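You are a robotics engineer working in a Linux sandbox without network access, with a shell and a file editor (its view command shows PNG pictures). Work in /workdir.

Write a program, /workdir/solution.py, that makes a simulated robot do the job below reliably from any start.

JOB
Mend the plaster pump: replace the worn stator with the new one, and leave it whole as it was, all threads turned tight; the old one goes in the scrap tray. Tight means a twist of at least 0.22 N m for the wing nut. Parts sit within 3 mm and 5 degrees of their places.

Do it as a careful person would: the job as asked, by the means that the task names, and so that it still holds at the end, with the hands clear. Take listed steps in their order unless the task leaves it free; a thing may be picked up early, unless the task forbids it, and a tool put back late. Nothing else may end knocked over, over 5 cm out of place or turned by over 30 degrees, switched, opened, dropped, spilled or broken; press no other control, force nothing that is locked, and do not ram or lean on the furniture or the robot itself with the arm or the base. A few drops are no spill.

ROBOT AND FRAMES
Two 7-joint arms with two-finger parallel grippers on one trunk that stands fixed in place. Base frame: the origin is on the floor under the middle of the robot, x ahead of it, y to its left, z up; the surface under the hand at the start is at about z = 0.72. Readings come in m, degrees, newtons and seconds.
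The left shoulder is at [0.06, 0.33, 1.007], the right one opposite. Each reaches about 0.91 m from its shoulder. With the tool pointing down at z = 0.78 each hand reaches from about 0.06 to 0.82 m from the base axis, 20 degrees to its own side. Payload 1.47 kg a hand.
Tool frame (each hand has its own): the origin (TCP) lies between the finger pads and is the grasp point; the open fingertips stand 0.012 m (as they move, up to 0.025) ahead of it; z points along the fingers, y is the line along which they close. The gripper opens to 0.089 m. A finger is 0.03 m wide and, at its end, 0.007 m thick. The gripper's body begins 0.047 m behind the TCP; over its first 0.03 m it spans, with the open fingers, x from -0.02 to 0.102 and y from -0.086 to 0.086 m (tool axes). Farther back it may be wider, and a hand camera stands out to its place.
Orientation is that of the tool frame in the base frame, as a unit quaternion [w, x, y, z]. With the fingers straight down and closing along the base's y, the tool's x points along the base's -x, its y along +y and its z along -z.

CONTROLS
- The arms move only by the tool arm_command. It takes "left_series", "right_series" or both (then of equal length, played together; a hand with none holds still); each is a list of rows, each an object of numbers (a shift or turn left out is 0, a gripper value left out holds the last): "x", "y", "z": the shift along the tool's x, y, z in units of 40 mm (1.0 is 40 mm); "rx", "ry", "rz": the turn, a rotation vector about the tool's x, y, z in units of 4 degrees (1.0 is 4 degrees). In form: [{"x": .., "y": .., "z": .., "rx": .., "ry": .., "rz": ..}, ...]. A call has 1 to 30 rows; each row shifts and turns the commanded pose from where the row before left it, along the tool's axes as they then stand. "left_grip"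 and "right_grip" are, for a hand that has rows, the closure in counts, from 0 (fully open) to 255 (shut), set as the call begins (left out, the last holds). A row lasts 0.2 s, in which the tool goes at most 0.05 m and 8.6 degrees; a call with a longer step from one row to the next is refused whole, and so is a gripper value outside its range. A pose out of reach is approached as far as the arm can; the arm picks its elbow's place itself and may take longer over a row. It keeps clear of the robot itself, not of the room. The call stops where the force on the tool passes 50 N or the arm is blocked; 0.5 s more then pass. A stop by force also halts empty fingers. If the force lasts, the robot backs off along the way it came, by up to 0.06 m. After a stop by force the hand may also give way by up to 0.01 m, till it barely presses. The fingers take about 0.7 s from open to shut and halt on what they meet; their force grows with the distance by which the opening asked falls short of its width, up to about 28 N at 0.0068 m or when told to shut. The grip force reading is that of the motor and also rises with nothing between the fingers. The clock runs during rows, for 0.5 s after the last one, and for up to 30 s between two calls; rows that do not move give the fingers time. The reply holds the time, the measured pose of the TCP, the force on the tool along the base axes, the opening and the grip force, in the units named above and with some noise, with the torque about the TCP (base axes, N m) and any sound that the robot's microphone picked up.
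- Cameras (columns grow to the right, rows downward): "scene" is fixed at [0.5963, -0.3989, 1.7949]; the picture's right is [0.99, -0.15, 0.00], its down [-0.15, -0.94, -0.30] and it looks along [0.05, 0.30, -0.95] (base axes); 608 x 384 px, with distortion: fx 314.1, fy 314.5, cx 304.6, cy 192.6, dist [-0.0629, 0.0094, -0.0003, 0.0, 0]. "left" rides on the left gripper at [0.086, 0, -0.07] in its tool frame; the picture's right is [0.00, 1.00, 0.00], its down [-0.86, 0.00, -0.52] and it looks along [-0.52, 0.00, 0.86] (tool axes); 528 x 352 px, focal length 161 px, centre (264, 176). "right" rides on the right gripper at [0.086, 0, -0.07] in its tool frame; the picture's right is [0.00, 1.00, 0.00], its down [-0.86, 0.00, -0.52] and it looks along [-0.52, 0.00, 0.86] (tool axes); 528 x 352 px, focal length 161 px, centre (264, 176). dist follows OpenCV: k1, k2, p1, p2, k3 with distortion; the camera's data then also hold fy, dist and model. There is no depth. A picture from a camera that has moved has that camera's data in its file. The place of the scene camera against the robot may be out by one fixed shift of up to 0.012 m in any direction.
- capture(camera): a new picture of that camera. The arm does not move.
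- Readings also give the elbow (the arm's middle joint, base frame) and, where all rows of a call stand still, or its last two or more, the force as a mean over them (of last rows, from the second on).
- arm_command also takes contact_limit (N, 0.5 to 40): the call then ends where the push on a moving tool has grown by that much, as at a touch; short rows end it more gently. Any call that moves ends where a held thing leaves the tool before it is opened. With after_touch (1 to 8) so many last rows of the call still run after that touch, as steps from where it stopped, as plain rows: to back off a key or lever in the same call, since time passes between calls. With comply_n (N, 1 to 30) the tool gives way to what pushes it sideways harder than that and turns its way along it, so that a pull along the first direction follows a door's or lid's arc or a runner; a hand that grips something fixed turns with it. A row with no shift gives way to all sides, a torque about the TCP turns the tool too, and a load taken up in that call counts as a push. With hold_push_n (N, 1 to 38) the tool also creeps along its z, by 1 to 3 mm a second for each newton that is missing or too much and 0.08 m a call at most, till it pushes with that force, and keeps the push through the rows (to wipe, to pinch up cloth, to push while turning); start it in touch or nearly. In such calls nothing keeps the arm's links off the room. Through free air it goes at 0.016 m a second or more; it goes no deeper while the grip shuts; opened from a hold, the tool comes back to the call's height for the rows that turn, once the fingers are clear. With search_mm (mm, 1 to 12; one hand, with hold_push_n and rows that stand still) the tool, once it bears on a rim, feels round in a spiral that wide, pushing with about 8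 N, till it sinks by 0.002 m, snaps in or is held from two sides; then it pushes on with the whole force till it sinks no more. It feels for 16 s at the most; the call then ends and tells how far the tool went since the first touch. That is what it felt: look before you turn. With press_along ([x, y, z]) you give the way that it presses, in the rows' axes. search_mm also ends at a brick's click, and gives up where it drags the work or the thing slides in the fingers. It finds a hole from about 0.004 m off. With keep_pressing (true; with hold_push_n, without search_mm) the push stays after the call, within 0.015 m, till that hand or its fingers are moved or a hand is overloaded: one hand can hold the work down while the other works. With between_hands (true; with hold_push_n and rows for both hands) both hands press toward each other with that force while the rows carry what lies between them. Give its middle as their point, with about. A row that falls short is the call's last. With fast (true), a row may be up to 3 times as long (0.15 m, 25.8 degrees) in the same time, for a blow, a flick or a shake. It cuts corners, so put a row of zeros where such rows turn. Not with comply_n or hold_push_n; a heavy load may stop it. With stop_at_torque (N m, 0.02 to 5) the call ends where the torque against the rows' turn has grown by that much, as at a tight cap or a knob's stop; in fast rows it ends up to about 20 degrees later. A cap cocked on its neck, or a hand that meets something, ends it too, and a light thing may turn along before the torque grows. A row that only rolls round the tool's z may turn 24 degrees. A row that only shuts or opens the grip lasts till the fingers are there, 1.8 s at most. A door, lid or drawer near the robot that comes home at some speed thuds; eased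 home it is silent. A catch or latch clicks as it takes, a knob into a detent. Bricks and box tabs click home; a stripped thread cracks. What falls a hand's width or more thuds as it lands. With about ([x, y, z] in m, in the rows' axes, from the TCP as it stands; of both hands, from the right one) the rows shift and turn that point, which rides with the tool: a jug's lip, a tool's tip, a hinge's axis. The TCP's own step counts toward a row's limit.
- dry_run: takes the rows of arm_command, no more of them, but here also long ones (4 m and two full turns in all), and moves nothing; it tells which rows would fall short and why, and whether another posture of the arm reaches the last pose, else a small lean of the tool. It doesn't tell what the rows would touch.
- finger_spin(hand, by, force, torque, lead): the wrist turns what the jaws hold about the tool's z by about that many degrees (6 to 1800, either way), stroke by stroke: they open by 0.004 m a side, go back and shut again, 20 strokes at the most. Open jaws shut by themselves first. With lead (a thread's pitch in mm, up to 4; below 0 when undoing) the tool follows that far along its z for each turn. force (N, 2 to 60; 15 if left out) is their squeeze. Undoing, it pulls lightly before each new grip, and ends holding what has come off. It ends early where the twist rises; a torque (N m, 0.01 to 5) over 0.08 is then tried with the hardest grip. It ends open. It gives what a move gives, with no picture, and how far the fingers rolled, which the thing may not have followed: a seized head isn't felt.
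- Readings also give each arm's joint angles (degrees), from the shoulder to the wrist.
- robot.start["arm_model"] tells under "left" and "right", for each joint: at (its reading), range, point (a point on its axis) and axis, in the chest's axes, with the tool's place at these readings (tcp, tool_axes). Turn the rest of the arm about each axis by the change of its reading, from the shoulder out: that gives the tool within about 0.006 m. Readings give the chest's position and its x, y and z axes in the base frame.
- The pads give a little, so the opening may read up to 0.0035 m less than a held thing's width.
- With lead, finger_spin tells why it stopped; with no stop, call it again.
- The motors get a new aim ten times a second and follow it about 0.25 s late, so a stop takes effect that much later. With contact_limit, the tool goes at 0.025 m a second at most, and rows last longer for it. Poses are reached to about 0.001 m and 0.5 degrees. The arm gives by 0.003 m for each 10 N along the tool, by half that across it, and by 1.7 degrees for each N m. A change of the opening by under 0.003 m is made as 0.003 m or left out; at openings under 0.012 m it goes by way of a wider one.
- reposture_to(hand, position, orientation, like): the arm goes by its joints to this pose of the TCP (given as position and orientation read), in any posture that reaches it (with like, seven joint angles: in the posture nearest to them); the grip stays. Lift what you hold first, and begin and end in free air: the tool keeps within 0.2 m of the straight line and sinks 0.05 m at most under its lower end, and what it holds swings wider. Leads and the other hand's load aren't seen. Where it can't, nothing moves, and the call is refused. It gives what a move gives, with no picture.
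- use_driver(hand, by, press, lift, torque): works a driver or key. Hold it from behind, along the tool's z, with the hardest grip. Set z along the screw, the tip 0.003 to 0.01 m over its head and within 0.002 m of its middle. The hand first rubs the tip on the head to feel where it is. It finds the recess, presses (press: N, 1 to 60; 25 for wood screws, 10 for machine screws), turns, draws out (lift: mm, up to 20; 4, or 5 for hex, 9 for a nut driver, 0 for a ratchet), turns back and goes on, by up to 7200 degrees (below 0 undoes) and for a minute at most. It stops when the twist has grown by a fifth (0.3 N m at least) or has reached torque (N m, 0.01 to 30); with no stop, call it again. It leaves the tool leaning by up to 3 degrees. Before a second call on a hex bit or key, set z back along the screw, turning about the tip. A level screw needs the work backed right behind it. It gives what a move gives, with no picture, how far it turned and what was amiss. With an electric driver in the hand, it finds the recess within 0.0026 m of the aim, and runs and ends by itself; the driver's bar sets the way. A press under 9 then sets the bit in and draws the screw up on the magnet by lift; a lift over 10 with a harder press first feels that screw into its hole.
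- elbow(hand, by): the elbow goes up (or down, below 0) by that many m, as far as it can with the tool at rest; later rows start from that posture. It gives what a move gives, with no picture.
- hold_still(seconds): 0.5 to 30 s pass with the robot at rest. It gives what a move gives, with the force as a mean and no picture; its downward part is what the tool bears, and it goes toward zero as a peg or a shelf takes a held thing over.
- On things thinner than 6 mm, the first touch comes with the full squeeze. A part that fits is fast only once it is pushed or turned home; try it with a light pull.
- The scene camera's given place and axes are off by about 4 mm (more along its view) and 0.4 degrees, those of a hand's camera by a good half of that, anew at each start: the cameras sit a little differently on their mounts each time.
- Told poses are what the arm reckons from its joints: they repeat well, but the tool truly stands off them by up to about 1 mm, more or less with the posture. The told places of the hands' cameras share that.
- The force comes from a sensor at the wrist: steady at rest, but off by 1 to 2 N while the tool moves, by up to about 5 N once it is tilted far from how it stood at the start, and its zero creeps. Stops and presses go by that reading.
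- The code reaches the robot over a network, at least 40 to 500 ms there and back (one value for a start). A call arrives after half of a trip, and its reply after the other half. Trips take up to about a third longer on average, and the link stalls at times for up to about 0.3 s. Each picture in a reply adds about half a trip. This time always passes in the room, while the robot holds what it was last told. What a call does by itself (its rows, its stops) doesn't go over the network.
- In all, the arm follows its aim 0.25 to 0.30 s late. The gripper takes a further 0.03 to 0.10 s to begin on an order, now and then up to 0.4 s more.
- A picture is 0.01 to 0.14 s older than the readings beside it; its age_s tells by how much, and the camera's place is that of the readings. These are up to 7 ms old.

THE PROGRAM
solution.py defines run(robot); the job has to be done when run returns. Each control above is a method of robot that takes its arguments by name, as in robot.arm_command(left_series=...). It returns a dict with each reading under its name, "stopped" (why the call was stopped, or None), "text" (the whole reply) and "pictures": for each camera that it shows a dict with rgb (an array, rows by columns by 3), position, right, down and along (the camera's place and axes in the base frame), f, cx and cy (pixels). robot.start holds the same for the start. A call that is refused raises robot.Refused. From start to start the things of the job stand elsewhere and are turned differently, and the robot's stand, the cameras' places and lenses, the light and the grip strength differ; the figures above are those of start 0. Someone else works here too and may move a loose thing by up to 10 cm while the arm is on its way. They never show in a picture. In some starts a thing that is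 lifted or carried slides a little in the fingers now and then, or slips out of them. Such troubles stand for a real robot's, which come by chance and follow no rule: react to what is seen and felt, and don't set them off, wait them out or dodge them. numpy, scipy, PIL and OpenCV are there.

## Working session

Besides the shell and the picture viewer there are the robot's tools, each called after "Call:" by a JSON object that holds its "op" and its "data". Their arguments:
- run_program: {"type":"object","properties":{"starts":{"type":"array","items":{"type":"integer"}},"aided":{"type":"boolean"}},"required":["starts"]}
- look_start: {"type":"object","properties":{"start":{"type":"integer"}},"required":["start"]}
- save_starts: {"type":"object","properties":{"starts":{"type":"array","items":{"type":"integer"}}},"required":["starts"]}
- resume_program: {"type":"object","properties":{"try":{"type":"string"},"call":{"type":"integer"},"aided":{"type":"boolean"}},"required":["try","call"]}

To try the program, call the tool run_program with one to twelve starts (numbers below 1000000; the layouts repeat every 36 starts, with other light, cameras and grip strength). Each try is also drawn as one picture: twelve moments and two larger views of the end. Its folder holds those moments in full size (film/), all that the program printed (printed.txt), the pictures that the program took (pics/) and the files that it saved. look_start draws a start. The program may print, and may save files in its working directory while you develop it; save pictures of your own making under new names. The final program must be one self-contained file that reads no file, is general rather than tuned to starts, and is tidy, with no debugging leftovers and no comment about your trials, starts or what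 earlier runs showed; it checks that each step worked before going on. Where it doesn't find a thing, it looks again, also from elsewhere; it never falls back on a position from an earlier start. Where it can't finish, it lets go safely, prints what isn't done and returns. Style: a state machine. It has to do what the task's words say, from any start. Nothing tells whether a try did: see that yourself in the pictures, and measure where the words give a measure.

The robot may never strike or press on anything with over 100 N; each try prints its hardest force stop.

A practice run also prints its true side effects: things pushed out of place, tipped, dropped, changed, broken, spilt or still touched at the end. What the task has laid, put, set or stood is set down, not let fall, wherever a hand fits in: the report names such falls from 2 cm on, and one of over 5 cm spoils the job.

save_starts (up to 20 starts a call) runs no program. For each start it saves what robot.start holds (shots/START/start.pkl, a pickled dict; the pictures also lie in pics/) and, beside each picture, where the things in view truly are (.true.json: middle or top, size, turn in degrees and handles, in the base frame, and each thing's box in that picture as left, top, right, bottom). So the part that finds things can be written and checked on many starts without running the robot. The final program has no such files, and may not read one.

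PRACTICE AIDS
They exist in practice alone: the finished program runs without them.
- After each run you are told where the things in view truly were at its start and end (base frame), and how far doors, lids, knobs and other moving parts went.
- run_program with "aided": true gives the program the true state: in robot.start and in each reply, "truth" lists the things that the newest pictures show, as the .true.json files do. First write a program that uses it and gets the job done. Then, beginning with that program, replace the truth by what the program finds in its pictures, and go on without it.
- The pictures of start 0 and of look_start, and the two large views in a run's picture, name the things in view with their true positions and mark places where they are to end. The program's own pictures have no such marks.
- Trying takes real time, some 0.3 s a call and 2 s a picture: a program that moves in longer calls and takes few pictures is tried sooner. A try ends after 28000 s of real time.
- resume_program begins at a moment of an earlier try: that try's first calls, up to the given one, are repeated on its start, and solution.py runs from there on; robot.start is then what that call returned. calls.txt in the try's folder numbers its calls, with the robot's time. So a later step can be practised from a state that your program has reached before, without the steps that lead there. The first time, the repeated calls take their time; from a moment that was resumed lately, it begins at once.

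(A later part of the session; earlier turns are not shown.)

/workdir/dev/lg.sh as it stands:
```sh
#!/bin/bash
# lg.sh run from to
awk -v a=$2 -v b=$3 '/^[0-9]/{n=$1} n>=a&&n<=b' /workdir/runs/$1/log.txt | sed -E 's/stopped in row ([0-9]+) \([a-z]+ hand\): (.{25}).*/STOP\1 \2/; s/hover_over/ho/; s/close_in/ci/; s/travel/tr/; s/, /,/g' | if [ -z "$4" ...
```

```bash
cd /workdir; dev/lg.sh 021_start27 200 310 j | grep -v "PIC\|scan/roll\|align\|scan/jaws\|scan/tr\|recover/" | sed 's/\[.stops so far.*//' | cut -c1-200
```

```text
200 t541 fit_flange/fit/push_home/let_go/back_off r3 [0.5672,0.3649,0.9258] h0.5 l0 F [0.1,0.0,0.0] T-0.02 o0.0864 J [-7,10,3,112,0,58,-3]  
!!! inject shift wing nut 0.045
201 t545 start_nut/pick/ci/tr r14 [0.5229,0.2372,0.8185] h-60.1 l0 F [0.0,-0.2,1.1] T-0.01 o0.0868 J [0,14,12,127,-5,40,-45]  
!!! start_nut: the wing nut is not where it was
218 t620 retrieve/pick/ci/tr r26 [0.5669,0.1492,0.7903] h-36.1 l45 F [0.0,0.7,0.4] T-0.08 o0.0864 J [-45,60,73,137,44,-40,-91]  
!!! retrieve: the wing nut is not where it was
228 t662 retrieve/pick/ci/tr r30 [0.5675,0.1481,0.791] h-34.7 l45 F [-0.1,1.5,0.3] T-0.15 o0.0864 J [5,23,14,124,144,12,-160]  
!!! retrieve: the wing nut is not where it was
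238 t698 retrieve/pick/ci/tr r13 [0.6105,0.118,0.8074] h53.5 l0 F [0.3,0.8,0.6] T0.00 o0.0864 J [25,34,-5,98,3,49,72]  
242 t704 retrieve/pick/ci r12 [0.61,0.1182,0.7477] h52.6 l0 F [-0.2,0.7,0.4] T-0.01 o0.0464 J [25,40,-4,98,4,42,71]  
243 t705 retrieve/pick/take/jaws r2 [0.6099,0.1184,0.7476] h52.6 l0 F [-0.1,0.5,0.7] T0.00 o0.0228 J [25,40,-4,98,4,42,71]  
      # {'wing ': [([0.609,0.118,0.728],52.0,90),([0.666,0.239,0.731],-29.0,0)]}
244 t707 retrieve/pick/feel r7 [0.6105,0.1186,0.7778] h52.6 l0 F [0.3,0.8,0.3] T-0.01 o0.0228 J [25,37,-4,98,4,45,71]  
      # {'wing ': [([0.609,0.118,0.758],52.0,90),([0.666,0.239,0.731],-29.0,0)]}
245 t714 retrieve/park/put_down/tr r26 [0.5661,0.2396,0.7922] h-89.8 l0 F [-0.3,0.8,0.4] T0.00 o0.0228 J [-2,24,13,118,-8,39,-74]  
      # {'wing ': [([0.566,0.241,0.773],-91.0,90),([0.666,0.239,0.731],-29.0,0)]}
      # {'wing ': [([0.566,0.241,0.758],-91.0,90),([0.666,0.239,0.731],-29.0,0)]}
      # {'wing ': [([0.567,0.242,0.758],-91.0,90),([0.666,0.239,0.731],-29.0,0)]}
248 t720 retrieve/park/put_down/feel r28 [0.5667,0.2409,0.7476] h-89.8 l0 F [0.2,0.7,1.3] T-0.01 o0.0228 J [-1,29,11,118,-10,34,-73] STOP17 the force on the tool cha
      # {'wing ': [([0.567,0.242,0.728],-91.0,90),([0.666,0.239,0.731],-29.0,0)]}
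249 t722 retrieve/park/put_down/let_go/release/jaws r2 [0.5667,0.2409,0.7475] h-89.8 l0 F [-0.1,1.0,0.6] T-0.01 o0.0467 J [-1,29,11,118,-10,34,-73]  
250 t723 retrieve/park/put_down/let_go/back_off r3 [0.5666,0.2409,0.807] h-89.8 l0 F [-0.2,0.8,-0.2] T-0.01 o0.0467 J [-3,22,13,118,-7,41,-75]  
258 t760 retrieve/pick/ci/tr r21 [0.5727,0.2416,0.807] h-1.5 l0 F [-0.3,0.9,0.7] T0.00 o0.0887 J [3,22,7,116,-4,42,11]  
261 t764 retrieve/pick/ci r12 [0.5722,0.2418,0.7472] h4.4 l0 F [0.0,0.7,0.9] T-0.01 o0.0629 J [4,30,5,117,-5,34,18]  
262 t765 retrieve/pick/take/jaws r2 [0.5729,0.2417,0.7494] h4.4 l0 F [0.2,0.9,4.6] T0.00 o0.0376 J [4,29,6,117,-5,34,17] STOP1 the force on the tool pas
      # {'wing ': [([0.568,0.237,0.728],-90.0,91),([0.666,0.239,0.731],-29.0,0)]}
!!! retrieve: the arm was stopped (STOP1 the force on the tool pas
      # {'wing ': [([0.568,0.237,0.728],-89.0,90),([0.666,0.239,0.731],-29.0,0)]}
272 t806 retrieve/pick/ci/tr r24 [0.5731,0.2373,0.8053] h1.9 l0 F [0.2,0.9,0.8] T-0.02 o0.0887 J [6,23,5,116,-3,42,14]  
276 t811 retrieve/pick/ci r12 [0.5736,0.2372,0.747] h8.0 l0 F [0.1,0.9,0.7] T-0.01 o0.0629 J [7,30,3,117,-3,33,21]  
277 t813 retrieve/pick/take/jaws r2 [0.5772,0.2333,0.7546] h8.0 l1 F [-0.3,-2.4,10.7] T-0.01 o0.0188 J [7,29,4,116,-2,34,20]  
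      # {'wing ': [([0.573,0.231,0.738],-100.0,91),([0.666,0.239,0.731],-29.0,0)]}
!!! retrieve: the fingers did not close on the part
      # {'wing ': [([0.565,0.237,0.734],-61.0,50),([0.666,0.239,0.731],-29.0,0)]}
      # {'wing ': [([0.577,0.244,0.728],-88.0,120),([0.666,0.239,0.731],-29.0,0)]}
287 t854 retrieve/pick/ci/tr r15 [0.6091,0.2438,0.8044] h-91.4 l24 F [-0.1,0.9,0.2] T0.04 o0.0887 J [3,47,8,74,-3,83,-81]  
291 t861 retrieve/pick/ci r13 [0.587,0.2441,0.7527] h-89.3 l23 F [-0.4,0.7,2.1] T0.03 o0.0467 J [2,47,8,84,-2,73,-80] STOP13 the force on the tool cha
!!! retrieve: the fingers met something on the way to the wing nut
307 t925 retrieve/pick/ci/tr r12 [0.5747,0.2454,0.8086] h-81.2 l0 F [0.3,0.6,0.8] T-0.01 o0.0883 J [39,26,-31,116,20,44,-86]  
!!! retrieve: the wing nut is not where it was
```

```bash
cd /workdir; dev/lg.sh 021_start30 205 275 | grep -v "PIC\|scan/roll\|align\|scan/jaws\|scan/tr\|recover/" | sed 's/\[.stops so far.*//' | cut -c1-170; echo ...;  dev/lg.sh 021_start30 645 662 | grep -v "PIC\|scan/roll\|align\|scan/jaws\|scan/tr" | sed 's/\[.stops so far.*//' | cut -c1-170
```

```text
      # {'outle': [([0.657,-0.142,0.905],-46.0,0)]}
      # {'outle': [([0.658,-0.141,0.905],-45.0,0)]}
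207 t548 fit_flange/fit/push_home/feel r11 [0.6587,-0.1408,0.8653] h-45.0 l1 F [0.0,0.1,-1.8] T0.00 o0.0620  STOP11 the force on the tool cha
      # {'outle': [([0.659,-0.141,0.869],-45.0,0)]}
209 t550 fit_flange/fit/push_home/let_go/release/jaws r2 [0.6586,-0.1409,0.8653] h-45.0 l1 F [0.0,-0.1,0.6] T0.00 o0.0865   
      # {'outle': [([0.658,-0.141,0.869],-45.0,0)]}
210 t551 fit_flange/fit/push_home/let_go/back_off r3 [0.6592,-0.1415,0.925] h-45.1 l1 F [0.1,-0.2,0.8] T0.00 o0.0865   
211 t554 start_nut/pick/ci/tr r12 [0.5688,-0.2294,0.8178] h-89.8 l0 F [0.0,-0.4,0.6] T0.00 o0.0865   
!!! start_nut: the wing nut is not where it was
221 t594 start_nut/pick/ci/tr r30 [0.5793,-0.264,0.8917] h-67.7 l0 F [0.2,-0.4,0.2] T-0.01 o0.0865   
222 t595 start_nut/pick/ci/tr r2 [0.5801,-0.2632,0.8137] h-67.7 l0 F [0.3,-0.2,0.6] T0.00 o0.0865   
226 t600 start_nut/pick/ci r13 [0.5798,-0.2621,0.7538] h-67.6 l0 F [0.2,-0.2,0.8] T0.00 o0.0635   
227 t602 start_nut/pick/take/jaws r2 [0.5796,-0.2622,0.7538] h-67.6 l0 F [0.0,-0.2,0.7] T0.00 o0.0387   
      # {'wing ': [([0.579,-0.263,0.732],-157.0,1),([0.711,-0.295,0.731],-23.0,0)]}
228 t604 start_nut/pick/feel r7 [0.5792,-0.2628,0.7844] h-67.7 l0 F [0.3,0.0,0.3] T0.00 o0.0387   
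      # {'wing ': [([0.579,-0.263,0.762],-157.0,1),([0.711,-0.295,0.731],-23.0,0)]}
229 t608 start_nut/park/put_down/tr r11 [0.6039,-0.2636,0.7988] h-89.6 l0 F [0.3,-0.2,0.3] T0.00 o0.0387   
      # {'wing ': [([0.604,-0.264,0.776],-179.0,1),([0.711,-0.295,0.731],-23.0,0)]}
      # {'wing ': [([0.604,-0.264,0.761],-179.0,1),([0.711,-0.295,0.731],-23.0,0)]}
      # {'wing ': [([0.604,-0.264,0.762],-180.0,1),([0.711,-0.295,0.731],-23.0,0)]}
232 t614 start_nut/park/put_down/feel r28 [0.6051,-0.2628,0.7541] h-90.2 l0 F [0.2,-0.5,0.8] T0.00 o0.0387  STOP18 the force on the tool cha
      # {'wing ': [([0.605,-0.264,0.732],-180.0,1),([0.711,-0.295,0.731],-23.0,0)]}
233 t615 start_nut/park/put_down/let_go/release/jaws r2 [0.6051,-0.2628,0.7541] h-90.2 l0 F [0.2,-0.5,0.5] T0.00 o0.0628   
      # {'wing ': [([0.605,-0.264,0.731],-180.0,0),([0.711,-0.295,0.731],-23.0,0)]}
234 t616 start_nut/park/put_down/let_go/back_off r4 [0.6048,-0.2628,0.8138] h-90.0 l0 F [0.2,-0.2,0.4] T-0.01 o0.0628   
235 t618 start_nut/pick/ci/tr r5 [0.6049,-0.2653,0.8135] h-90.2 l0 F [0.4,-0.3,0.6] T0.00 o0.0628   
239 t623 start_nut/pick/ci r12 [0.6049,-0.2633,0.7547] h-89.5 l0 F [0.3,-0.1,0.9] T0.00 o0.0628   
240 t624 start_nut/pick/take/jaws r2 [0.6047,-0.2634,0.7544] h-89.6 l0 F [0.1,-0.2,0.7] T0.00 o0.0387   
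      # {'wing ': [([0.605,-0.264,0.732],-180.0,0),([0.711,-0.295,0.731],-23.0,0)]}
241 t626 start_nut/pick/feel r7 [0.605,-0.2634,0.7849] h-89.6 l0 F [0.4,-0.4,0.1] T0.00 o0.0387   
      # {'wing ': [([0.605,-0.264,0.762],-180.0,0),([0.711,-0.295,0.731],-23.0,0)]}
242 t629 start_nut/park/put_down/tr r5 [0.6038,-0.263,0.7997] h-89.6 l0 F [0.0,0.0,0.4] T0.00 o0.0387   
      # {'wing ': [([0.604,-0.263,0.777],-180.0,0),([0.711,-0.295,0.731],-23.0,0)]}
      # {'wing ': [([0.605,-0.263,0.762],-180.0,0),([0.711,-0.295,0.731],-23.0,0)]}
      # {'wing ': [([0.604,-0.264,0.761],-180.0,0),([0.711,-0.295,0.731],-23.0,0)]}
245 t635 start_nut/park/put_down/feel r28 [0.6041,-0.264,0.7542] h-89.6 l1 F [0.2,-0.4,0.9] T0.00 o0.0387  STOP18 the force on the tool cha
      # {'wing ': [([0.604,-0.264,0.732],-180.0,0),([0.711,-0.295,0.731],-23.0,0)]}
246 t636 start_nut/park/put_down/let_go/release/jaws r2 [0.6041,-0.264,0.7542] h-89.6 l1 F [0.1,0.0,0.4] T0.00 o0.0628   
      # {'wing ': [([0.604,-0.264,0.731],-180.0,0),([0.711,-0.295,0.731],-23.0,0)]}
247 t637 start_nut/park/put_down/let_go/back_off r3 [0.6029,-0.2638,0.8138] h-89.6 l0 F [0.2,-0.4,0.5] T0.00 o0.0628   
248 t639 start_nut/pick/ci/tr r5 [0.6043,-0.264,0.8147] h-89.8 l0 F [0.2,-0.2,0.3] T0.00 o0.0628   
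252 t644 start_nut/pick/ci r13 [0.6045,-0.265,0.7544] h-89.0 l0 F [0.1,-0.4,0.7] T0.00 o0.0628   
253 t646 start_nut/pick/take/jaws r2 [0.6045,-0.2649,0.7543] h-89.0 l0 F [0.2,-0.5,0.6] T0.01 o0.0387   
      # {'wing ': [([0.604,-0.264,0.732],-180.0,1),([0.711,-0.295,0.731],-23.0,0)]}
254 t648 start_nut/pick/feel r7 [0.6041,-0.2645,0.7842] h-89.0 l0 F [0.3,-0.4,0.1] T-0.01 o0.0387   
      # {'wing ': [([0.604,-0.264,0.762],-180.0,1),([0.711,-0.295,0.731],-23.0,0)]}
255 t650 start_nut/park/put_down/tr r5 [0.6051,-0.265,0.7984] h-90.0 l0 F [0.3,-0.1,0.1] T-0.01 o0.0387   
      # {'wing ': [([0.605,-0.264,0.776],179.0,1),([0.711,-0.295,0.731],-23.0,0)]}
      # {'wing ': [([0.605,-0.264,0.761],179.0,1),([0.711,-0.295,0.731],-23.0,0)]}
      # {'wing ': [([0.604,-0.264,0.762],179.0,1),([0.711,-0.295,0.731],-23.0,0)]}
258 t656 start_nut/park/put_down/feel r28 [0.6047,-0.2639,0.7542] h-90.0 l1 F [0.4,-0.2,0.6] T0.01 o0.0387  STOP18 the force on the tool cha
      # {'wing ': [([0.604,-0.263,0.732],179.0,1),([0.711,-0.295,0.731],-23.0,0)]}
259 t658 start_nut/park/put_down/let_go/release/jaws r2 [0.6047,-0.2639,0.7542] h-90.0 l1 F [0.1,-0.3,0.5] T0.01 o0.0628   
      # {'wing ': [([0.604,-0.263,0.731],179.0,0),([0.711,-0.295,0.731],-23.0,0)]}
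260 t659 start_nut/park/put_down/let_go/back_off r3 [0.6052,-0.2643,0.8141] h-90.0 l1 F [0.2,-0.2,0.3] T0.01 o0.0628   
261 t660 start_nut/pick/ci/tr r5 [0.6049,-0.2648,0.814] h-90.0 l0 F [0.1,-0.2,0.2] T0.01 o0.0628   
265 t666 start_nut/pick/ci r13 [0.6043,-0.2631,0.7545] h-90.5 l0 F [0.3,-0.2,0.7] T0.01 o0.0628   
266 t667 start_nut/pick/take/jaws r2 [0.6041,-0.2634,0.754] h-90.5 l0 F [0.0,-0.2,0.5] T0.00 o0.0387   
      # {'wing ': [([0.604,-0.263,0.732],179.0,1),([0.711,-0.295,0.731],-23.0,0)]}
267 t669 start_nut/pick/feel r7 [0.6042,-0.2631,0.7843] h-90.5 l0 F [0.1,-0.1,0.1] T0.01 o0.0387   
      # {'wing ': [([0.604,-0.263,0.762],179.0,1),([0.711,-0.295,0.731],-23.0,0)]}
268 t672 start_nut/park/put_down/tr r5 [0.6037,-0.2639,0.7992] h-90.0 l0 F [0.3,-0.3,-0.1] T0.00 o0.0387   
      # {'wing ': [([0.603,-0.263,0.777],180.0,1),([0.711,-0.295,0.731],-23.0,0)]}
      # {'wing ': [([0.604,-0.264,0.761],180.0,1),([0.711,-0.295,0.731],-23.0,0)]}
270 t677 start_nut/park/put_down/feel r28 [0.6041,-0.2644,0.7541] h-90.0 l0 F [0.2,-0.1,1.0] T0.01 o0.0387  STOP18 the force on the tool cha
      # {'wing ': [([0.604,-0.264,0.732],180.0,1),([0.711,-0.295,0.731],-23.0,0)]}
271 t678 start_nut/park/put_down/let_go/release/jaws r2 [0.6041,-0.2645,0.7541] h-90.0 l0 F [0.2,-0.2,0.3] T0.00 o0.0628   
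      # {'wing ': [([0.604,-0.264,0.731],180.0,0),([0.711,-0.295,0.731],-23.0,0)]}
272 t679 start_nut/park/put_down/let_go/back_off r3 [0.6031,-0.264,0.8138] h-89.8 l0 F [0.1,-0.2,0.2] T0.00 o0.0628   
273 t681 start_nut/pick/ci/tr r5 [0.6046,-0.2647,0.8137] h-89.8 l0 F [0.3,-0.2,0.6] T0.00 o0.0628   
...
645 t1291 start_nut/park/put_down/feel r28 [0.6053,-0.2649,0.7543] h-90.2 l0 F [-0.1,0.1,1.2] T0.01 o0.0387  STOP18 the force on the tool cha
      # {'wing ': [([0.605,-0.265,0.732],180.0,0),([0.711,-0.295,0.731],-23.0,0)]}
646 t1292 start_nut/park/put_down/let_go/release/jaws r2 [0.6049,-0.2645,0.7541] h-90.2 l0 F [0.2,0.0,0.4] T0.01 o0.0628   
      # {'wing ': [([0.605,-0.265,0.731],180.0,0),([0.711,-0.295,0.731],-23.0,0)]}
647 t1293 start_nut/park/put_down/let_go/back_off r3 [0.6053,-0.2642,0.8149] h-90.2 l0 F [0.1,-0.1,0.7] T0.02 o0.0628   
648 t1295 start_nut/pick/ci/tr r5 [0.6045,-0.2635,0.8143] h-90.2 l0 F [0.2,-0.2,0.8] T0.02 o0.0628   
652 t1300 start_nut/pick/ci r12 [0.6055,-0.2648,0.7543] h-89.6 l0 F [0.1,0.0,0.7] T0.01 o0.0628   
653 t1302 start_nut/pick/take/jaws r2 [0.6054,-0.2646,0.7542] h-89.6 l0 F [0.0,-0.2,0.7] T0.01 o0.0387   
      # {'wing ': [([0.605,-0.265,0.732],180.0,1),([0.711,-0.295,0.731],-23.0,0)]}
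654 t1304 start_nut/pick/feel r7 [0.6052,-0.2638,0.7843] h-89.6 l0 F [0.0,-0.1,0.5] T0.00 o0.0387   
      # {'wing ': [([0.605,-0.264,0.761],180.0,1),([0.711,-0.295,0.731],-23.0,0)]}
655 t1306 start_nut/park/put_down/tr r5 [0.6046,-0.2635,0.7989] h-89.6 l0 F [0.1,0.3,0.5] T0.01 o0.0387   
      # {'wing ': [([0.604,-0.264,0.776],180.0,1),([0.711,-0.295,0.731],-23.0,0)]}
      # {'wing ': [([0.604,-0.265,0.761],180.0,1),([0.711,-0.295,0.731],-23.0,0)]}
      # {'wing ': [([0.604,-0.264,0.762],180.0,1),([0.711,-0.295,0.731],-23.0,0)]}
658 t1310 start_nut/park/put_down/feel r28 [0.6045,-0.2635,0.7684] h-89.5 l0 F [0.3,0.0,0.5] T0.01 o0.0035  STOP9 the held thing left the t
      # {'wing ': [([0.604,-0.264,0.731],-180.0,0),([0.711,-0.295,0.731],-23.0,0)]}
!!! start_nut: the part slipped in the fingers
659 t1313 recover/feel r9 [0.6045,-0.2634,0.8086] h-89.5 l0 F [0.2,-0.2,0.8] T0.01 o0.0000   
!!! recover: the part slipped out of the fingers
660 t1314 recover/release/jaws r2 [0.6046,-0.2636,0.8088] h-89.5 l0 F [0.3,-0.4,0.7] T0.01 o0.0240   
661 t1315 recover/back_off r2 [0.6048,-0.2635,0.8477] h-89.5 l0 F [0.0,-0.1,0.5] T0.00 o0.0240   
```

```bash
cd /workdir; dev/lg.sh 021_start25 180 400 | grep -v "PIC\|scan/roll\|align\|scan/jaws\|scan/tr\|recover/\|screw\|back_off" | sed 's/\[.stops so far.*//; s/,(\[0.[0-9]*,-0.[0-9]*,0.731\],-30.0,0)//' | cut -c1-165 | awk '!(/#/ && p ~ /#/){print} {p=$0}'
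```

```text
180 t517 fit_flange/fit/pick/ci/tr r26 [0.4619,-0.2162,0.8036] h-1.9 l15 F [-0.1,-0.1,0.2] T0.01 o0.0884   
184 t522 fit_flange/fit/pick/ci r13 [0.477,-0.2163,0.745] h-1.3 l15 F [0.1,0.1,0.5] T0.00 o0.0857   
185 t524 fit_flange/fit/pick/take/jaws r2 [0.4768,-0.2169,0.7447] h-1.3 l15 F [0.0,-0.4,0.8] T0.01 o0.0619   
186 t526 fit_flange/fit/pick/feel r7 [0.477,-0.216,0.7754] h-1.2 l15 F [0.6,1.1,1.0] T0.00 o0.0317  STOP7 the held thing left the t
      # {'outle': [([0.471,-0.216,0.747],-6.0,0)]}
!!! fit_flange: the part slipped in the fingers
      # {'outle': [([0.47,-0.216,0.773],-7.0,0)]}
202 t585 fit_flange/fit/pick/ci/tr r30 [0.4979,-0.1578,0.9283] h-66.9 l0 F [0.1,0.1,0.5] T0.00 o0.0887   
203 t587 fit_flange/fit/pick/ci/tr r3 [0.4979,-0.157,0.8035] h-66.9 l0 F [-0.1,0.1,0.9] T0.00 o0.0887   
207 t592 fit_flange/fit/pick/ci r13 [0.4987,-0.1576,0.7429] h-66.8 l0 F [0.1,0.0,0.3] T0.00 o0.0860   
208 t594 fit_flange/fit/pick/take/jaws r2 [0.4984,-0.1578,0.7429] h-66.8 l0 F [-0.5,-0.4,0.9] T0.00 o0.0619   
      # {'outle': [([0.499,-0.157,0.747],-67.0,0)]}
209 t596 fit_flange/fit/pick/feel r7 [0.4989,-0.1574,0.7729] h-66.8 l0 F [0.2,-0.3,-2.6] T-0.01 o0.0619   
      # {'outle': [([0.499,-0.157,0.777],-67.0,0)]}
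211 t600 fit_flange/fit/over_seat/tr r14 [0.6584,-0.1422,0.9119] h-45.6 l1 F [-0.1,-0.2,-2.5] T0.00 o0.0619   
      # {'outle': [([0.658,-0.142,0.916],-46.0,0)]}
213 t602 fit_flange/fit/over_seat/tr r5 [0.6581,-0.1419,0.9006] h-45.6 l1 F [0.1,0.0,-2.1] T0.00 o0.0619   
      # {'outle': [([0.658,-0.141,0.905],-46.0,0)]}
216 t607 fit_flange/fit/push_home/feel r11 [0.6582,-0.142,0.865] h-45.2 l0 F [0.4,-0.1,-1.6] T0.01 o0.0619  STOP11 the force on the tool cha
      # {'outle': [([0.658,-0.142,0.869],-45.0,0)]}
218 t609 fit_flange/fit/push_home/let_go/release/jaws r2 [0.6582,-0.1418,0.865] h-45.2 l0 F [0.4,0.0,0.4] T0.00 o0.0864   
      # {'outle': [([0.658,-0.141,0.869],-45.0,0)]}
220 t613 start_nut/pick/ci/tr r12 [0.6043,-0.2655,0.8182] h-90.0 l0 F [0.3,0.2,0.4] T0.00 o0.0868   
224 t619 start_nut/pick/ci r13 [0.605,-0.2663,0.7577] h-90.0 l0 F [0.1,0.0,0.8] T0.01 o0.0284   
225 t620 start_nut/pick/take/jaws r2 [0.6052,-0.2661,0.7578] h-90.0 l0 F [0.0,-0.2,0.3] T0.00 o0.0043   
      # {'wing ': [([0.605,-0.265,0.732],-90.0,1)]}
226 t623 start_nut/pick/feel r7 [0.605,-0.2669,0.7883] h-90.0 l0 F [0.1,-0.1,0.2] T-0.01 o0.0000  STOP7 the held thing left the t
      # {'wing ': [([0.603,-0.257,0.731],-78.0,0)]}
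!!! start_nut: the part slipped out of the fingers
236 t665 start_nut/pick/ci/tr r30 [0.6035,-0.2579,0.9326] h-79.4 l0 F [0.3,-0.1,0.4] T0.00 o0.0887   
237 t667 start_nut/pick/ci/tr r3 [0.604,-0.2572,0.8184] h-79.4 l0 F [0.1,0.0,0.5] T-0.01 o0.0887   
241 t673 start_nut/pick/ci r13 [0.6041,-0.257,0.7585] h-78.7 l0 F [0.0,0.1,0.5] T0.01 o0.0288   
242 t674 start_nut/pick/take/jaws r2 [0.6039,-0.2573,0.7585] h-78.7 l0 F [-0.1,0.1,0.5] T-0.01 o0.0043   
      # {'wing ': [([0.604,-0.257,0.732],-79.0,1)]}
243 t677 start_nut/pick/feel r7 [0.6042,-0.2575,0.7886] h-78.7 l0 F [0.3,0.2,0.0] T0.00 o0.0043   
      # {'wing ': [([0.604,-0.257,0.762],-79.0,1)]}
244 t681 start_nut/tr r30 [0.6095,-0.1906,0.95] h3.3 l0 F [-0.2,-0.4,0.4] T0.00 o0.0000  STOP18 the held thing left the t
      # {'wing ': [([0.609,-0.201,0.731],-11.0,0)]}
!!! start_nut: the part slipped out of the fingers
254 t723 start_nut/pick/ci/tr r30 [0.6032,-0.2322,0.9699] h-59.5 l25 F [-0.1,0.1,0.6] T-0.01 o0.0887   
255 t726 start_nut/pick/ci/tr r11 [0.6022,-0.2404,0.8039] h-100.6 l30 F [-0.1,0.3,0.9] T-0.03 o0.0887   
!!! start_nut: the wing nut is not where it was
265 t766 start_nut/pick/ci/tr r30 [0.6092,-0.2013,0.9702] h-85.5 l0 F [0.0,0.3,0.6] T-0.01 o0.0887   
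266 t768 start_nut/pick/ci/tr r7 [0.6088,-0.2013,0.815] h-101.1 l0 F [0.2,-0.2,1.0] T-0.02 o0.0887   
      # {'outle': [([0.658,-0.141,0.869],-44.0,0)]}
270 t771 start_nut/pick/ci r13 [0.6085,-0.2024,0.804] h-100.4 l0 F [-2.6,-1.1,2.4] T-0.11 o0.0628  STOP5 the force on the tool cha
      # {'outle': [([0.658,-0.142,0.869],-44.0,0)]}
!!! start_nut: the fingers met something on the way to the wing nut
286 t837 retrieve/pick/ci/tr r29 [0.6409,-0.056,0.8105] h67.3 l15 F [1.8,1.1,6.3] T0.15 o0.0887   
      # {'new s': [([0.657,-0.142,0.796],178.0,180)],'outle': [([0.658,-0.137,0.874],-45.0,12)]}
!!! retrieve: the wing nut is not where it was
      # {'outle': [([0.658,-0.142,0.869],-45.0,0)]}
296 t872 retrieve/pick/ci/tr r24 [0.6467,-0.0416,0.8048] h41.5 l0 F [0.1,-0.2,0.2] T0.00 o0.0887   
!!! retrieve: the wing nut is not where it was
313 t940 start_nut/pick/ci/tr r30 [0.606,-0.2173,0.9695] h-71.6 l13 F [0.2,-0.1,0.3] T0.00 o0.0887   
314 t942 start_nut/pick/ci/tr r9 [0.605,-0.221,0.8103] h-100.8 l15 F [0.1,0.1,0.5] T0.00 o0.0887   
318 t948 start_nut/pick/ci r12 [0.6077,-0.206,0.7543] h-99.3 l15 F [0.0,0.1,0.3] T0.00 o0.0628   
319 t949 start_nut/pick/take/jaws r2 [0.6077,-0.2062,0.7533] h-99.4 l15 F [0.2,0.1,0.5] T0.01 o0.0392   
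      # {'wing ': [([0.609,-0.201,0.732],-11.0,0)]}
320 t951 start_nut/pick/feel r7 [0.6079,-0.2067,0.7842] h-99.4 l15 F [-0.1,0.3,-0.1] T-0.01 o0.0392   
      # {'wing ': [([0.609,-0.201,0.763],-11.0,0)]}
321 t955 start_nut/park/put_down/tr r10 [0.5689,-0.2345,0.7993] h-89.7 l15 F [0.1,0.4,0.3] T-0.01 o0.0392   
      # {'wing ': [([0.569,-0.229,0.778],-1.0,0)]}
324 t961 start_nut/park/put_down/feel r28 [0.5682,-0.2344,0.7531] h-89.2 l15 F [0.0,0.3,0.5] T-0.01 o0.0392  STOP18 the force on the tool cha
      # {'wing ': [([0.568,-0.229,0.732],-1.0,0)]}
325 t962 start_nut/park/put_down/let_go/release/jaws r2 [0.5682,-0.2342,0.7531] h-89.2 l15 F [0.2,0.2,0.8] T0.00 o0.0628   
      # {'wing ': [([0.568,-0.229,0.731],0.0,0)]}
327 t966 start_nut/pick/ci/tr r8 [0.5693,-0.229,0.8145] h-89.5 l0 F [0.5,0.2,0.8] T-0.01 o0.0628   
331 t972 start_nut/pick/ci r13 [0.568,-0.2298,0.754] h-90.5 l0 F [0.1,-0.1,0.6] T-0.01 o0.0628   
332 t973 start_nut/pick/take/jaws r2 [0.5679,-0.2299,0.754] h-90.5 l0 F [0.1,-0.2,0.7] T0.00 o0.0389   
      # {'wing ': [([0.568,-0.229,0.732],0.0,0)]}
333 t975 start_nut/pick/feel r7 [0.5682,-0.2296,0.7837] h-90.5 l0 F [0.2,0.0,0.1] T-0.02 o0.0389   
      # {'wing ': [([0.568,-0.229,0.761],0.0,0)]}
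334 t978 start_nut/park/put_down/tr r5 [0.5674,-0.2297,0.7989] h-90.0 l0 F [0.1,-0.2,0.1] T-0.02 o0.0389   
      # {'wing ': [([0.568,-0.229,0.776],0.0,0)]}
337 t984 start_nut/park/put_down/feel r28 [0.5689,-0.2304,0.754] h-90.0 l0 F [0.2,-0.1,0.6] T0.00 o0.0389  STOP18 the force on the tool cha
      # {'wing ': [([0.569,-0.23,0.732],0.0,0)]}
338 t986 start_nut/park/put_down/let_go/release/jaws r2 [0.5678,-0.2305,0.7542] h-90.0 l0 F [0.2,0.0,0.4] T0.00 o0.0628   
      # {'wing ': [([0.569,-0.23,0.731],0.0,0)]}
340 t989 start_nut/pick/ci/tr r5 [0.5688,-0.2298,0.8138] h-90.0 l0 F [0.0,-0.1,0.4] T-0.02 o0.0628   
344 t994 start_nut/pick/ci r12 [0.5683,-0.2301,0.7546] h-90.5 l0 F [0.3,-0.2,0.7] T0.00 o0.0628   
345 t996 start_nut/pick/take/jaws r2 [0.5679,-0.2301,0.7543] h-90.5 l0 F [0.1,0.0,0.4] T-0.01 o0.0389   
      # {'wing ': [([0.568,-0.23,0.732],0.0,0)]}
346 t998 start_nut/pick/feel r7 [0.5685,-0.2309,0.7846] h-90.5 l0 F [-0.1,-0.1,0.2] T-0.02 o0.0389   
      # {'wing ': [([0.568,-0.23,0.762],0.0,0)]}
347 t1001 start_nut/park/put_down/tr r5 [0.5676,-0.2298,0.7994] h-90.5 l0 F [0.3,-0.2,-0.1] T-0.01 o0.0389   
      # {'wing ': [([0.568,-0.229,0.776],0.0,0)]}
350 t1007 start_nut/park/put_down/feel r28 [0.568,-0.2299,0.7542] h-90.5 l0 F [0.1,-0.1,0.8] T-0.01 o0.0389  STOP17 the force on the tool cha
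      # {'wing ': [([0.568,-0.23,0.732],0.0,0)]}
351 t1008 start_nut/park/put_down/let_go/release/jaws r2 [0.568,-0.23,0.7542] h-90.5 l0 F [0.2,0.0,0.5] T-0.01 o0.0628   
      # {'wing ': [([0.568,-0.23,0.731],0.0,0)]}
353 t1011 start_nut/pick/ci/tr r5 [0.5693,-0.23,0.8141] h-90.0 l0 F [0.2,-0.2,0.2] T-0.02 o0.0628   
357 t1017 start_nut/pick/ci r13 [0.5693,-0.2308,0.7541] h-90.2 l0 F [0.5,-0.4,0.7] T0.01 o0.0628   
358 t1018 start_nut/pick/take/jaws r2 [0.569,-0.2307,0.7546] h-90.2 l0 F [0.2,-0.2,0.6] T0.00 o0.0389   
      # {'wing ': [([0.569,-0.23,0.732],0.0,0)]}
359 t1020 start_nut/pick/feel r7 [0.5684,-0.2306,0.7843] h-90.2 l0 F [0.2,-0.1,0.0] T-0.01 o0.0389   
      # {'wing ': [([0.568,-0.23,0.761],0.0,0)]}
360 t1024 start_nut/park/put_down/tr r10 [0.6062,-0.2663,0.7998] h-89.8 l0 F [-0.1,-0.4,0.0] T-0.01 o0.0389   
      # {'wing ': [([0.606,-0.265,0.777],0.0,1)]}
363 t1030 start_nut/park/put_down/feel r28 [0.6051,-0.2656,0.7547] h-89.8 l0 F [0.1,-0.2,0.7] T0.00 o0.0389  STOP18 the force on the tool cha
      # {'wing ': [([0.605,-0.264,0.732],0.0,0)]}
364 t1032 start_nut/park/put_down/let_go/release/jaws r2 [0.6051,-0.2656,0.7547] h-89.8 l0 F [0.3,-0.1,0.6] T0.00 o0.0628   
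      # {'wing ': [([0.605,-0.264,0.731],0.0,0)]}
366 t1035 start_nut/pick/ci/tr r5 [0.6049,-0.2657,0.8141] h-89.8 l0 F [0.6,-0.2,0.2] T-0.02 o0.0628   
370 t1040 start_nut/pick/ci r12 [0.6052,-0.2651,0.7538] h-89.8 l0 F [0.2,0.0,0.2] T-0.02 o0.0628   
371 t1041 start_nut/pick/take/jaws r2 [0.6049,-0.2649,0.7537] h-89.5 l0 F [0.3,-0.2,0.4] T-0.01 o0.0389   
      # {'wing ': [([0.605,-0.264,0.732],0.0,1)]}
372 t1044 start_nut/pick/feel r7 [0.605,-0.2651,0.7839] h-89.5 l0 F [0.2,-0.1,-0.1] T-0.01 o0.0389   
      # {'wing ': [([0.605,-0.265,0.762],0.0,1)]}
373 t1046 start_nut/park/put_down/tr r5 [0.6048,-0.2649,0.7989] h-89.5 l0 F [0.4,-0.2,0.0] T-0.01 o0.0389   
      # {'wing ': [([0.605,-0.265,0.777],0.0,1)]}
376 t1052 start_nut/park/put_down/feel r28 [0.6046,-0.2649,0.7538] h-90.0 l0 F [0.5,0.0,0.4] T0.00 o0.0389  STOP18 the force on the tool cha
      # {'wing ': [([0.605,-0.265,0.732],0.0,1)]}
377 t1054 start_nut/park/put_down/let_go/release/jaws r2 [0.6046,-0.2649,0.7538] h-90.0 l0 F [0.3,-0.1,0.5] T0.00 o0.0628   
      # {'wing ': [([0.605,-0.265,0.731],0.0,0)]}
379 t1057 start_nut/pick/ci/tr r5 [0.6044,-0.2661,0.8146] h-90.0 l0 F [0.2,-0.1,0.2] T-0.01 o0.0628   
383 t1062 start_nut/pick/ci r12 [0.6051,-0.2647,0.7538] h-90.3 l0 F [0.3,0.0,0.5] T0.00 o0.0628   
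384 t1064 start_nut/pick/take/jaws r2 [0.6049,-0.2647,0.7538] h-90.3 l0 F [0.3,0.0,0.5] T0.01 o0.0389   
      # {'wing ': [([0.605,-0.265,0.732],0.0,1)]}
385 t1066 start_nut/pick/feel r7 [0.6051,-0.2647,0.7835] h-90.3 l0 F [0.0,-0.4,-0.2] T-0.01 o0.0389   
      # {'wing ': [([0.605,-0.265,0.761],0.0,1)]}
386 t1068 start_nut/park/put_down/tr r5 [0.6046,-0.2647,0.7984] h-89.9 l0 F [0.3,-0.4,-0.1] T-0.01 o0.0389   
      # {'wing ': [([0.605,-0.265,0.776],0.0,1)]}
389 t1073 start_nut/park/put_down/feel r28 [0.6039,-0.2641,0.7666] h-89.9 l0 F [0.2,-0.3,0.5] T0.00 o0.0065  STOP11 the force on the tool cha
      # {'wing ': [([0.617,-0.264,0.731],0.0,0)]}
!!! start_nut: the part slipped in the fingers
      # {'wing ': [([0.62,-0.264,0.731],0.0,0)]}
!!! recover: the part slipped out of the fingers
400 t1116 start_nut/pick/ci/tr r30 [0.6198,-0.2656,0.9702] h-89.9 l0 F [0.5,-0.2,0.2] T0.00 o0.0887   
```

```bash
cd /workdir; dev/lg.sh 021_start32 78 200 | grep -v "PIC\|scan/roll\|align\|scan/jaws\|recover/\|screw\|back_off" | sed 's/\[.stops so far.*//' | cut -c1-175 | awk '!(/#/ && p ~ /#/){print} {p=$0}'; echo; dev/lg.sh 021_start31 190 206 | grep -v "PIC\|scan/roll\|align\|scan/jaws\|recover/\|screw\|back_off" | cut -c1-175; grep "wing" runs/021_start31/log.txt | grep "#" | awk 'NR>20' | uniq | tail -n 42 | head -n 12 | cut -c1-200
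```

```text
      # {'wing ': [([0.539,0.292,0.731],-120.0,0),([0.673,0.415,0.875],108.0,0)]}
!!! inject wing nut 4 13
      # {'wing ': [([0.539,0.292,0.731],-120.0,0),([0.675,0.492,0.728],166.0,120)]}
83 t258 retrieve/find/scan/tr r10 [0.6621,0.5152,0.9699] h136.8 l0 F [0.4,0.2,-0.2] T0.00 o0.0240   
90 t302 retrieve/pick/ci/tr r30 [0.6761,0.5082,0.8885] h77.1 l15 F [0.6,-0.4,-0.1] T-0.03 o0.0888   
91 t303 retrieve/pick/ci/tr r2 [0.6765,0.5085,0.8077] h77.0 l15 F [0.9,-0.3,0.2] T-0.03 o0.0888   
95 t308 retrieve/pick/ci r12 [0.6736,0.4935,0.7483] h77.8 l15 F [0.5,-0.4,0.3] T-0.02 o0.0628   
96 t310 retrieve/pick/take/jaws r2 [0.6737,0.4939,0.7487] h77.8 l15 F [0.5,-0.3,0.0] T-0.02 o0.0388   
      # {'wing ': [([0.539,0.292,0.731],-120.0,0),([0.674,0.492,0.728],167.0,118)]}
97 t312 retrieve/pick/feel r7 [0.6731,0.4941,0.7788] h77.8 l15 F [0.5,-0.3,-0.5] T-0.02 o0.0388   
      # {'wing ': [([0.539,0.292,0.731],-120.0,0),([0.673,0.492,0.758],167.0,118)]}
98 t320 retrieve/park/put_down/tr r30 [0.4568,0.2947,0.8179] h-30.0 l10 F [0.6,-0.2,-0.7] T0.00 o0.0388   
      # {'wing ': [([0.539,0.292,0.731],-120.0,0),([0.463,0.291,0.798],60.0,93)]}
99 t321 retrieve/park/put_down/tr r1 [0.4567,0.2947,0.7918] h-30.0 l10 F [0.8,-0.3,-1.0] T0.00 o0.0388   
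      # {'wing ': [([0.539,0.292,0.731],-120.0,0),([0.463,0.291,0.772],60.0,93)]}
102 t327 retrieve/park/put_down/feel r28 [0.4574,0.294,0.7483] h-30.0 l10 F [0.8,-0.2,-0.4] T0.00 o0.0388  STOP16 the force on the tool cha
      # {'wing ': [([0.539,0.292,0.731],-120.0,0),([0.464,0.29,0.729],60.0,93)]}
103 t328 retrieve/park/put_down/let_go/release/jaws r2 [0.4574,0.294,0.7483] h-30.0 l10 F [0.6,-0.1,-0.4] T0.00 o0.0628   
      # {'wing ': [([0.539,0.292,0.731],-120.0,0),([0.462,0.288,0.728],60.0,90)]}
105 t335 retrieve/find/scan/tr r21 [0.4643,0.2911,0.9697] h-125.6 l0 F [0.5,0.2,-0.3] T0.00 o0.0628   
112 t377 retrieve/pick/ci/tr r25 [0.4637,0.2877,0.8075] h-28.7 l0 F [0.8,0.0,-0.4] T0.00 o0.0888   
116 t383 retrieve/pick/ci r13 [0.4643,0.2882,0.7471] h-20.7 l0 F [0.4,-0.1,-0.1] T0.00 o0.0628   
117 t385 retrieve/pick/take/jaws r2 [0.4671,0.2873,0.7534] h-20.5 l0 F [0.8,1.3,10.5] T-0.01 o0.0256   
      # {'wing ': [([0.539,0.292,0.731],-120.0,0),([0.463,0.284,0.732],55.0,91)]}
118 t387 retrieve/pick/feel r7 [0.4644,0.2876,0.7771] h-20.7 l0 F [0.7,0.0,-0.5] T0.00 o0.0212   
      # {'wing ': [([0.539,0.292,0.731],-120.0,0),([0.462,0.285,0.756],34.0,91)]}
!!! retrieve: the part slipped in the fingers
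      # {'wing ': [([0.539,0.292,0.731],-120.0,0),([0.462,0.285,0.795],34.0,91)]}
125 t411 retrieve/find/scan/tr r23 [0.4395,0.1897,0.9699] h-140.0 l0 F [0.6,0.1,0.0] T0.00 o0.0456   
132 t452 lift_flange/pick/ci/tr r17 [0.6125,0.4157,0.9241] h0.3 l0 F [0.8,-0.3,-0.6] T0.00 o0.0888   
135 t457 lift_flange/pick/ci r13 [0.6151,0.4167,0.865] h0.3 l0 F [1.0,0.0,0.0] T0.00 o0.0860   
136 t459 lift_flange/pick/take/jaws r2 [0.6143,0.4162,0.8655] h0.2 l0 F [1.1,-2.6,-0.4] T0.05 o0.0620   
      # {'outle': [([0.614,0.416,0.869],0.0,0)]}
138 t461 lift_flange/pick/feel r7 [0.6142,0.4168,0.8945] h0.2 l0 F [0.9,0.2,-3.5] T0.00 o0.0620   
      # {'outle': [([0.614,0.417,0.898],0.0,0)]}
139 t465 lift_flange/park/put_down/tr r13 [0.6658,0.5412,0.7883] h0.2 l1 F [1.0,0.3,-3.0] T0.00 o0.0620   
      # {'outle': [([0.665,0.541,0.792],0.0,0)]}
143 t472 lift_flange/park/put_down/feel r28 [0.6644,0.5416,0.7438] h0.1 l1 F [0.7,0.3,-2.4] T0.00 o0.0620  STOP18 the force on the tool cha
      # {'outle': [([0.664,0.541,0.747],0.0,0)]}
144 t474 lift_flange/park/put_down/let_go/release/jaws r2 [0.6643,0.5416,0.7437] h0.1 l1 F [0.9,0.2,-0.3] T0.00 o0.0864   
146 t478 scrap_stator/pick/ci/tr r10 [0.5992,0.4114,0.8887] h15.0 l15 F [1.2,0.1,-0.8] T0.01 o0.0864   
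149 t484 scrap_stator/pick/ci r12 [0.6141,0.4155,0.8309] h14.9 l15 F [1.0,0.0,-0.9] T0.02 o0.0744   
150 t485 scrap_stator/pick/take/jaws r2 [0.614,0.4155,0.831] h14.8 l15 F [2.2,-1.3,1.1] T0.00 o0.0484   
      # {'worn ': [([0.615,0.416,0.796],0.0,0)]}
151 t487 scrap_stator/pick/feel r7 [0.6136,0.416,0.8601] h14.8 l15 F [1.3,-0.3,-5.2] T0.02 o0.0484   
      # {'worn ': [([0.615,0.416,0.825],0.0,0)]}
!!! inject worn stator 7 18
152 t494 scrap_stator/tr r18 [0.5029,0.4332,0.9906] h14.7 l15 F [1.3,-0.2,-0.8] T0.02 o0.0000  INJECTED DROP 
      # {'worn ': [([0.557,0.416,0.796],-1.0,0)]}
!!! scrap_stator: the part slipped out of the fingers
155 t502 retrieve/find/scan/tr r21 [0.5026,0.4336,0.9704] h133.0 l0 F [0.9,0.0,-0.4] T0.00 o0.0240   
162 t527 retrieve/find/scan/tr r10 [0.6137,0.2148,0.9713] h-132.1 l1 F [1.0,-0.4,-0.4] T0.00 o0.0888   
169 t554 scrap_stator/pick/ci/tr r28 [0.6478,0.3101,0.8651] h-64.0 l0 F [1.1,-0.2,-0.5] T-0.01 o0.0888   
173 t559 scrap_stator/pick/ci r13 [0.6509,0.3088,0.804] h-64.5 l0 F [1.0,-0.2,-0.6] T0.00 o0.0736   
174 t561 scrap_stator/pick/take/jaws r2 [0.6508,0.3087,0.804] h-64.5 l0 F [0.6,-0.1,-0.4] T0.00 o0.0484   
175 t563 scrap_stator/pick/feel r7 [0.6508,0.3084,0.8337] h-64.5 l0 F [0.8,0.0,-4.7] T-0.01 o0.0484   
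      # {'new s': [([0.653,0.305,0.8],162.0,0)]}
176 t568 scrap_stator/tr r20 [0.372,0.4554,0.909] h17.7 l21 F [1.0,-0.4,-5.2] T0.04 o0.0484   
      # {'new s': [([0.387,0.46,0.878],-115.0,20)]}
178 t570 scrap_stator/put_down/tr r6 [0.3724,0.455,0.8538] h17.5 l21 F [1.2,-0.7,-5.1] T0.04 o0.0484   
      # {'new s': [([0.387,0.46,0.823],-115.0,21)]}
182 t577 scrap_stator/put_down/feel r28 [0.3687,0.4522,0.8081] h17.6 l1 F [0.7,-0.3,-3.7] T0.00 o0.0484  STOP17 the force on the tool cha
      # {'new s': [([0.372,0.453,0.774],-117.0,0)]}
183 t579 scrap_stator/put_down/let_go/release/jaws r2 [0.3687,0.4522,0.8081] h17.6 l1 F [0.8,-0.4,-0.6] T0.00 o0.0720   
186 t584 fit_stator/fit/pick/ci/tr r12 [0.6512,0.3061,0.8654] h-14.9 l0 F [0.9,-0.2,-0.6] T0.00 o0.0720   
!!! fit_stator: the new stator is not where it was
189 t590 retrieve/find/scan/tr r19 [0.6517,0.3069,0.9704] h-122.4 l0 F [1.1,-0.3,-0.5] T0.00 o0.0720   
196 t614 retrieve/find/scan/tr r7 [0.614,0.2165,0.971] h108.6 l0 F [0.9,-0.5,-0.3] T-0.01 o0.0888   

190 t573 fit_flange/fit/push_home/let_go/release/jaws r2 [0.6136,0.2149,0.8651] h-0.8 l2 F [-0.2,-0.1,0.3] T-0.02 o0.0868   
192 t579 start_nut/pick/ci/tr r14 [0.6091,0.0878,0.8153] h-61.2 l2 F [-0.1,0.0,0.2] T-0.02 o0.0864   
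!!! start_nut: the wing nut is not where it was
195 t585 retrieve/find/scan/tr r17 [0.6045,0.0889,0.9674] h-144.7 l2 F [-0.2,0.3,0.3] T-0.02 o0.0864   
202 t625 start_nut/pick/ci/tr r29 [0.5994,0.0733,0.8149] h-77.2 l2 F [0.0,-0.1,0.1] T-0.03 o0.0864   
206 t632 start_nut/pick/ci r12 [0.6043,0.0732,0.7579] h-75.7 l1 F [0.1,0.2,0.4] T-0.01 o0.0284   
      # {'wing ': [([0.557, 0.215, 0.867], 77.0, 0), ([0.673, 0.215, 0.874], 80.0, 0)]}
      # {'wing ': [([0.557, 0.215, 0.867], 77.0, 0), ([0.673, 0.215, 0.874], 79.0, 0)]}
      # {'wing ': [([0.557, 0.215, 0.867], 77.0, 0), ([0.673, 0.215, 0.873], -100.0, 0)]}
      # {'wing ': [([0.557, 0.215, 0.867], 77.0, 0), ([0.673, 0.215, 0.873], -101.0, 0)]}
      # {'wing ': [([0.557, 0.215, 0.867], 77.0, 0), ([0.673, 0.215, 0.872], 80.0, 0)]}
      # {'wing ': [([0.557, 0.215, 0.867], 77.0, 0), ([0.673, 0.215, 0.872], -100.0, 0)]}
      # {'wing ': [([0.557, 0.215, 0.867], 77.0, 0), ([0.673, 0.215, 0.872], -101.0, 0)]}
      # {'wing ': [([0.557, 0.215, 0.867], 77.0, 0), ([0.673, 0.215, 0.871], 79.0, 0)]}
      # {'wing ': [([0.557, 0.215, 0.867], 77.0, 0), ([0.673, 0.215, 0.871], -100.0, 0)]}
      # {'wing ': [([0.557, 0.215, 0.867], 77.0, 0), ([0.673, 0.215, 0.871], -101.0, 0)]}
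      # {'wing ': [([0.557, 0.215, 0.867], 77.0, 0), ([0.673, 0.215, 0.87], 79.0, 0)]}
      # {'wing ': [([0.557, 0.215, 0.867], 77.0, 0), ([0.673, 0.215, 0.869], -100.0, 0)]}
```

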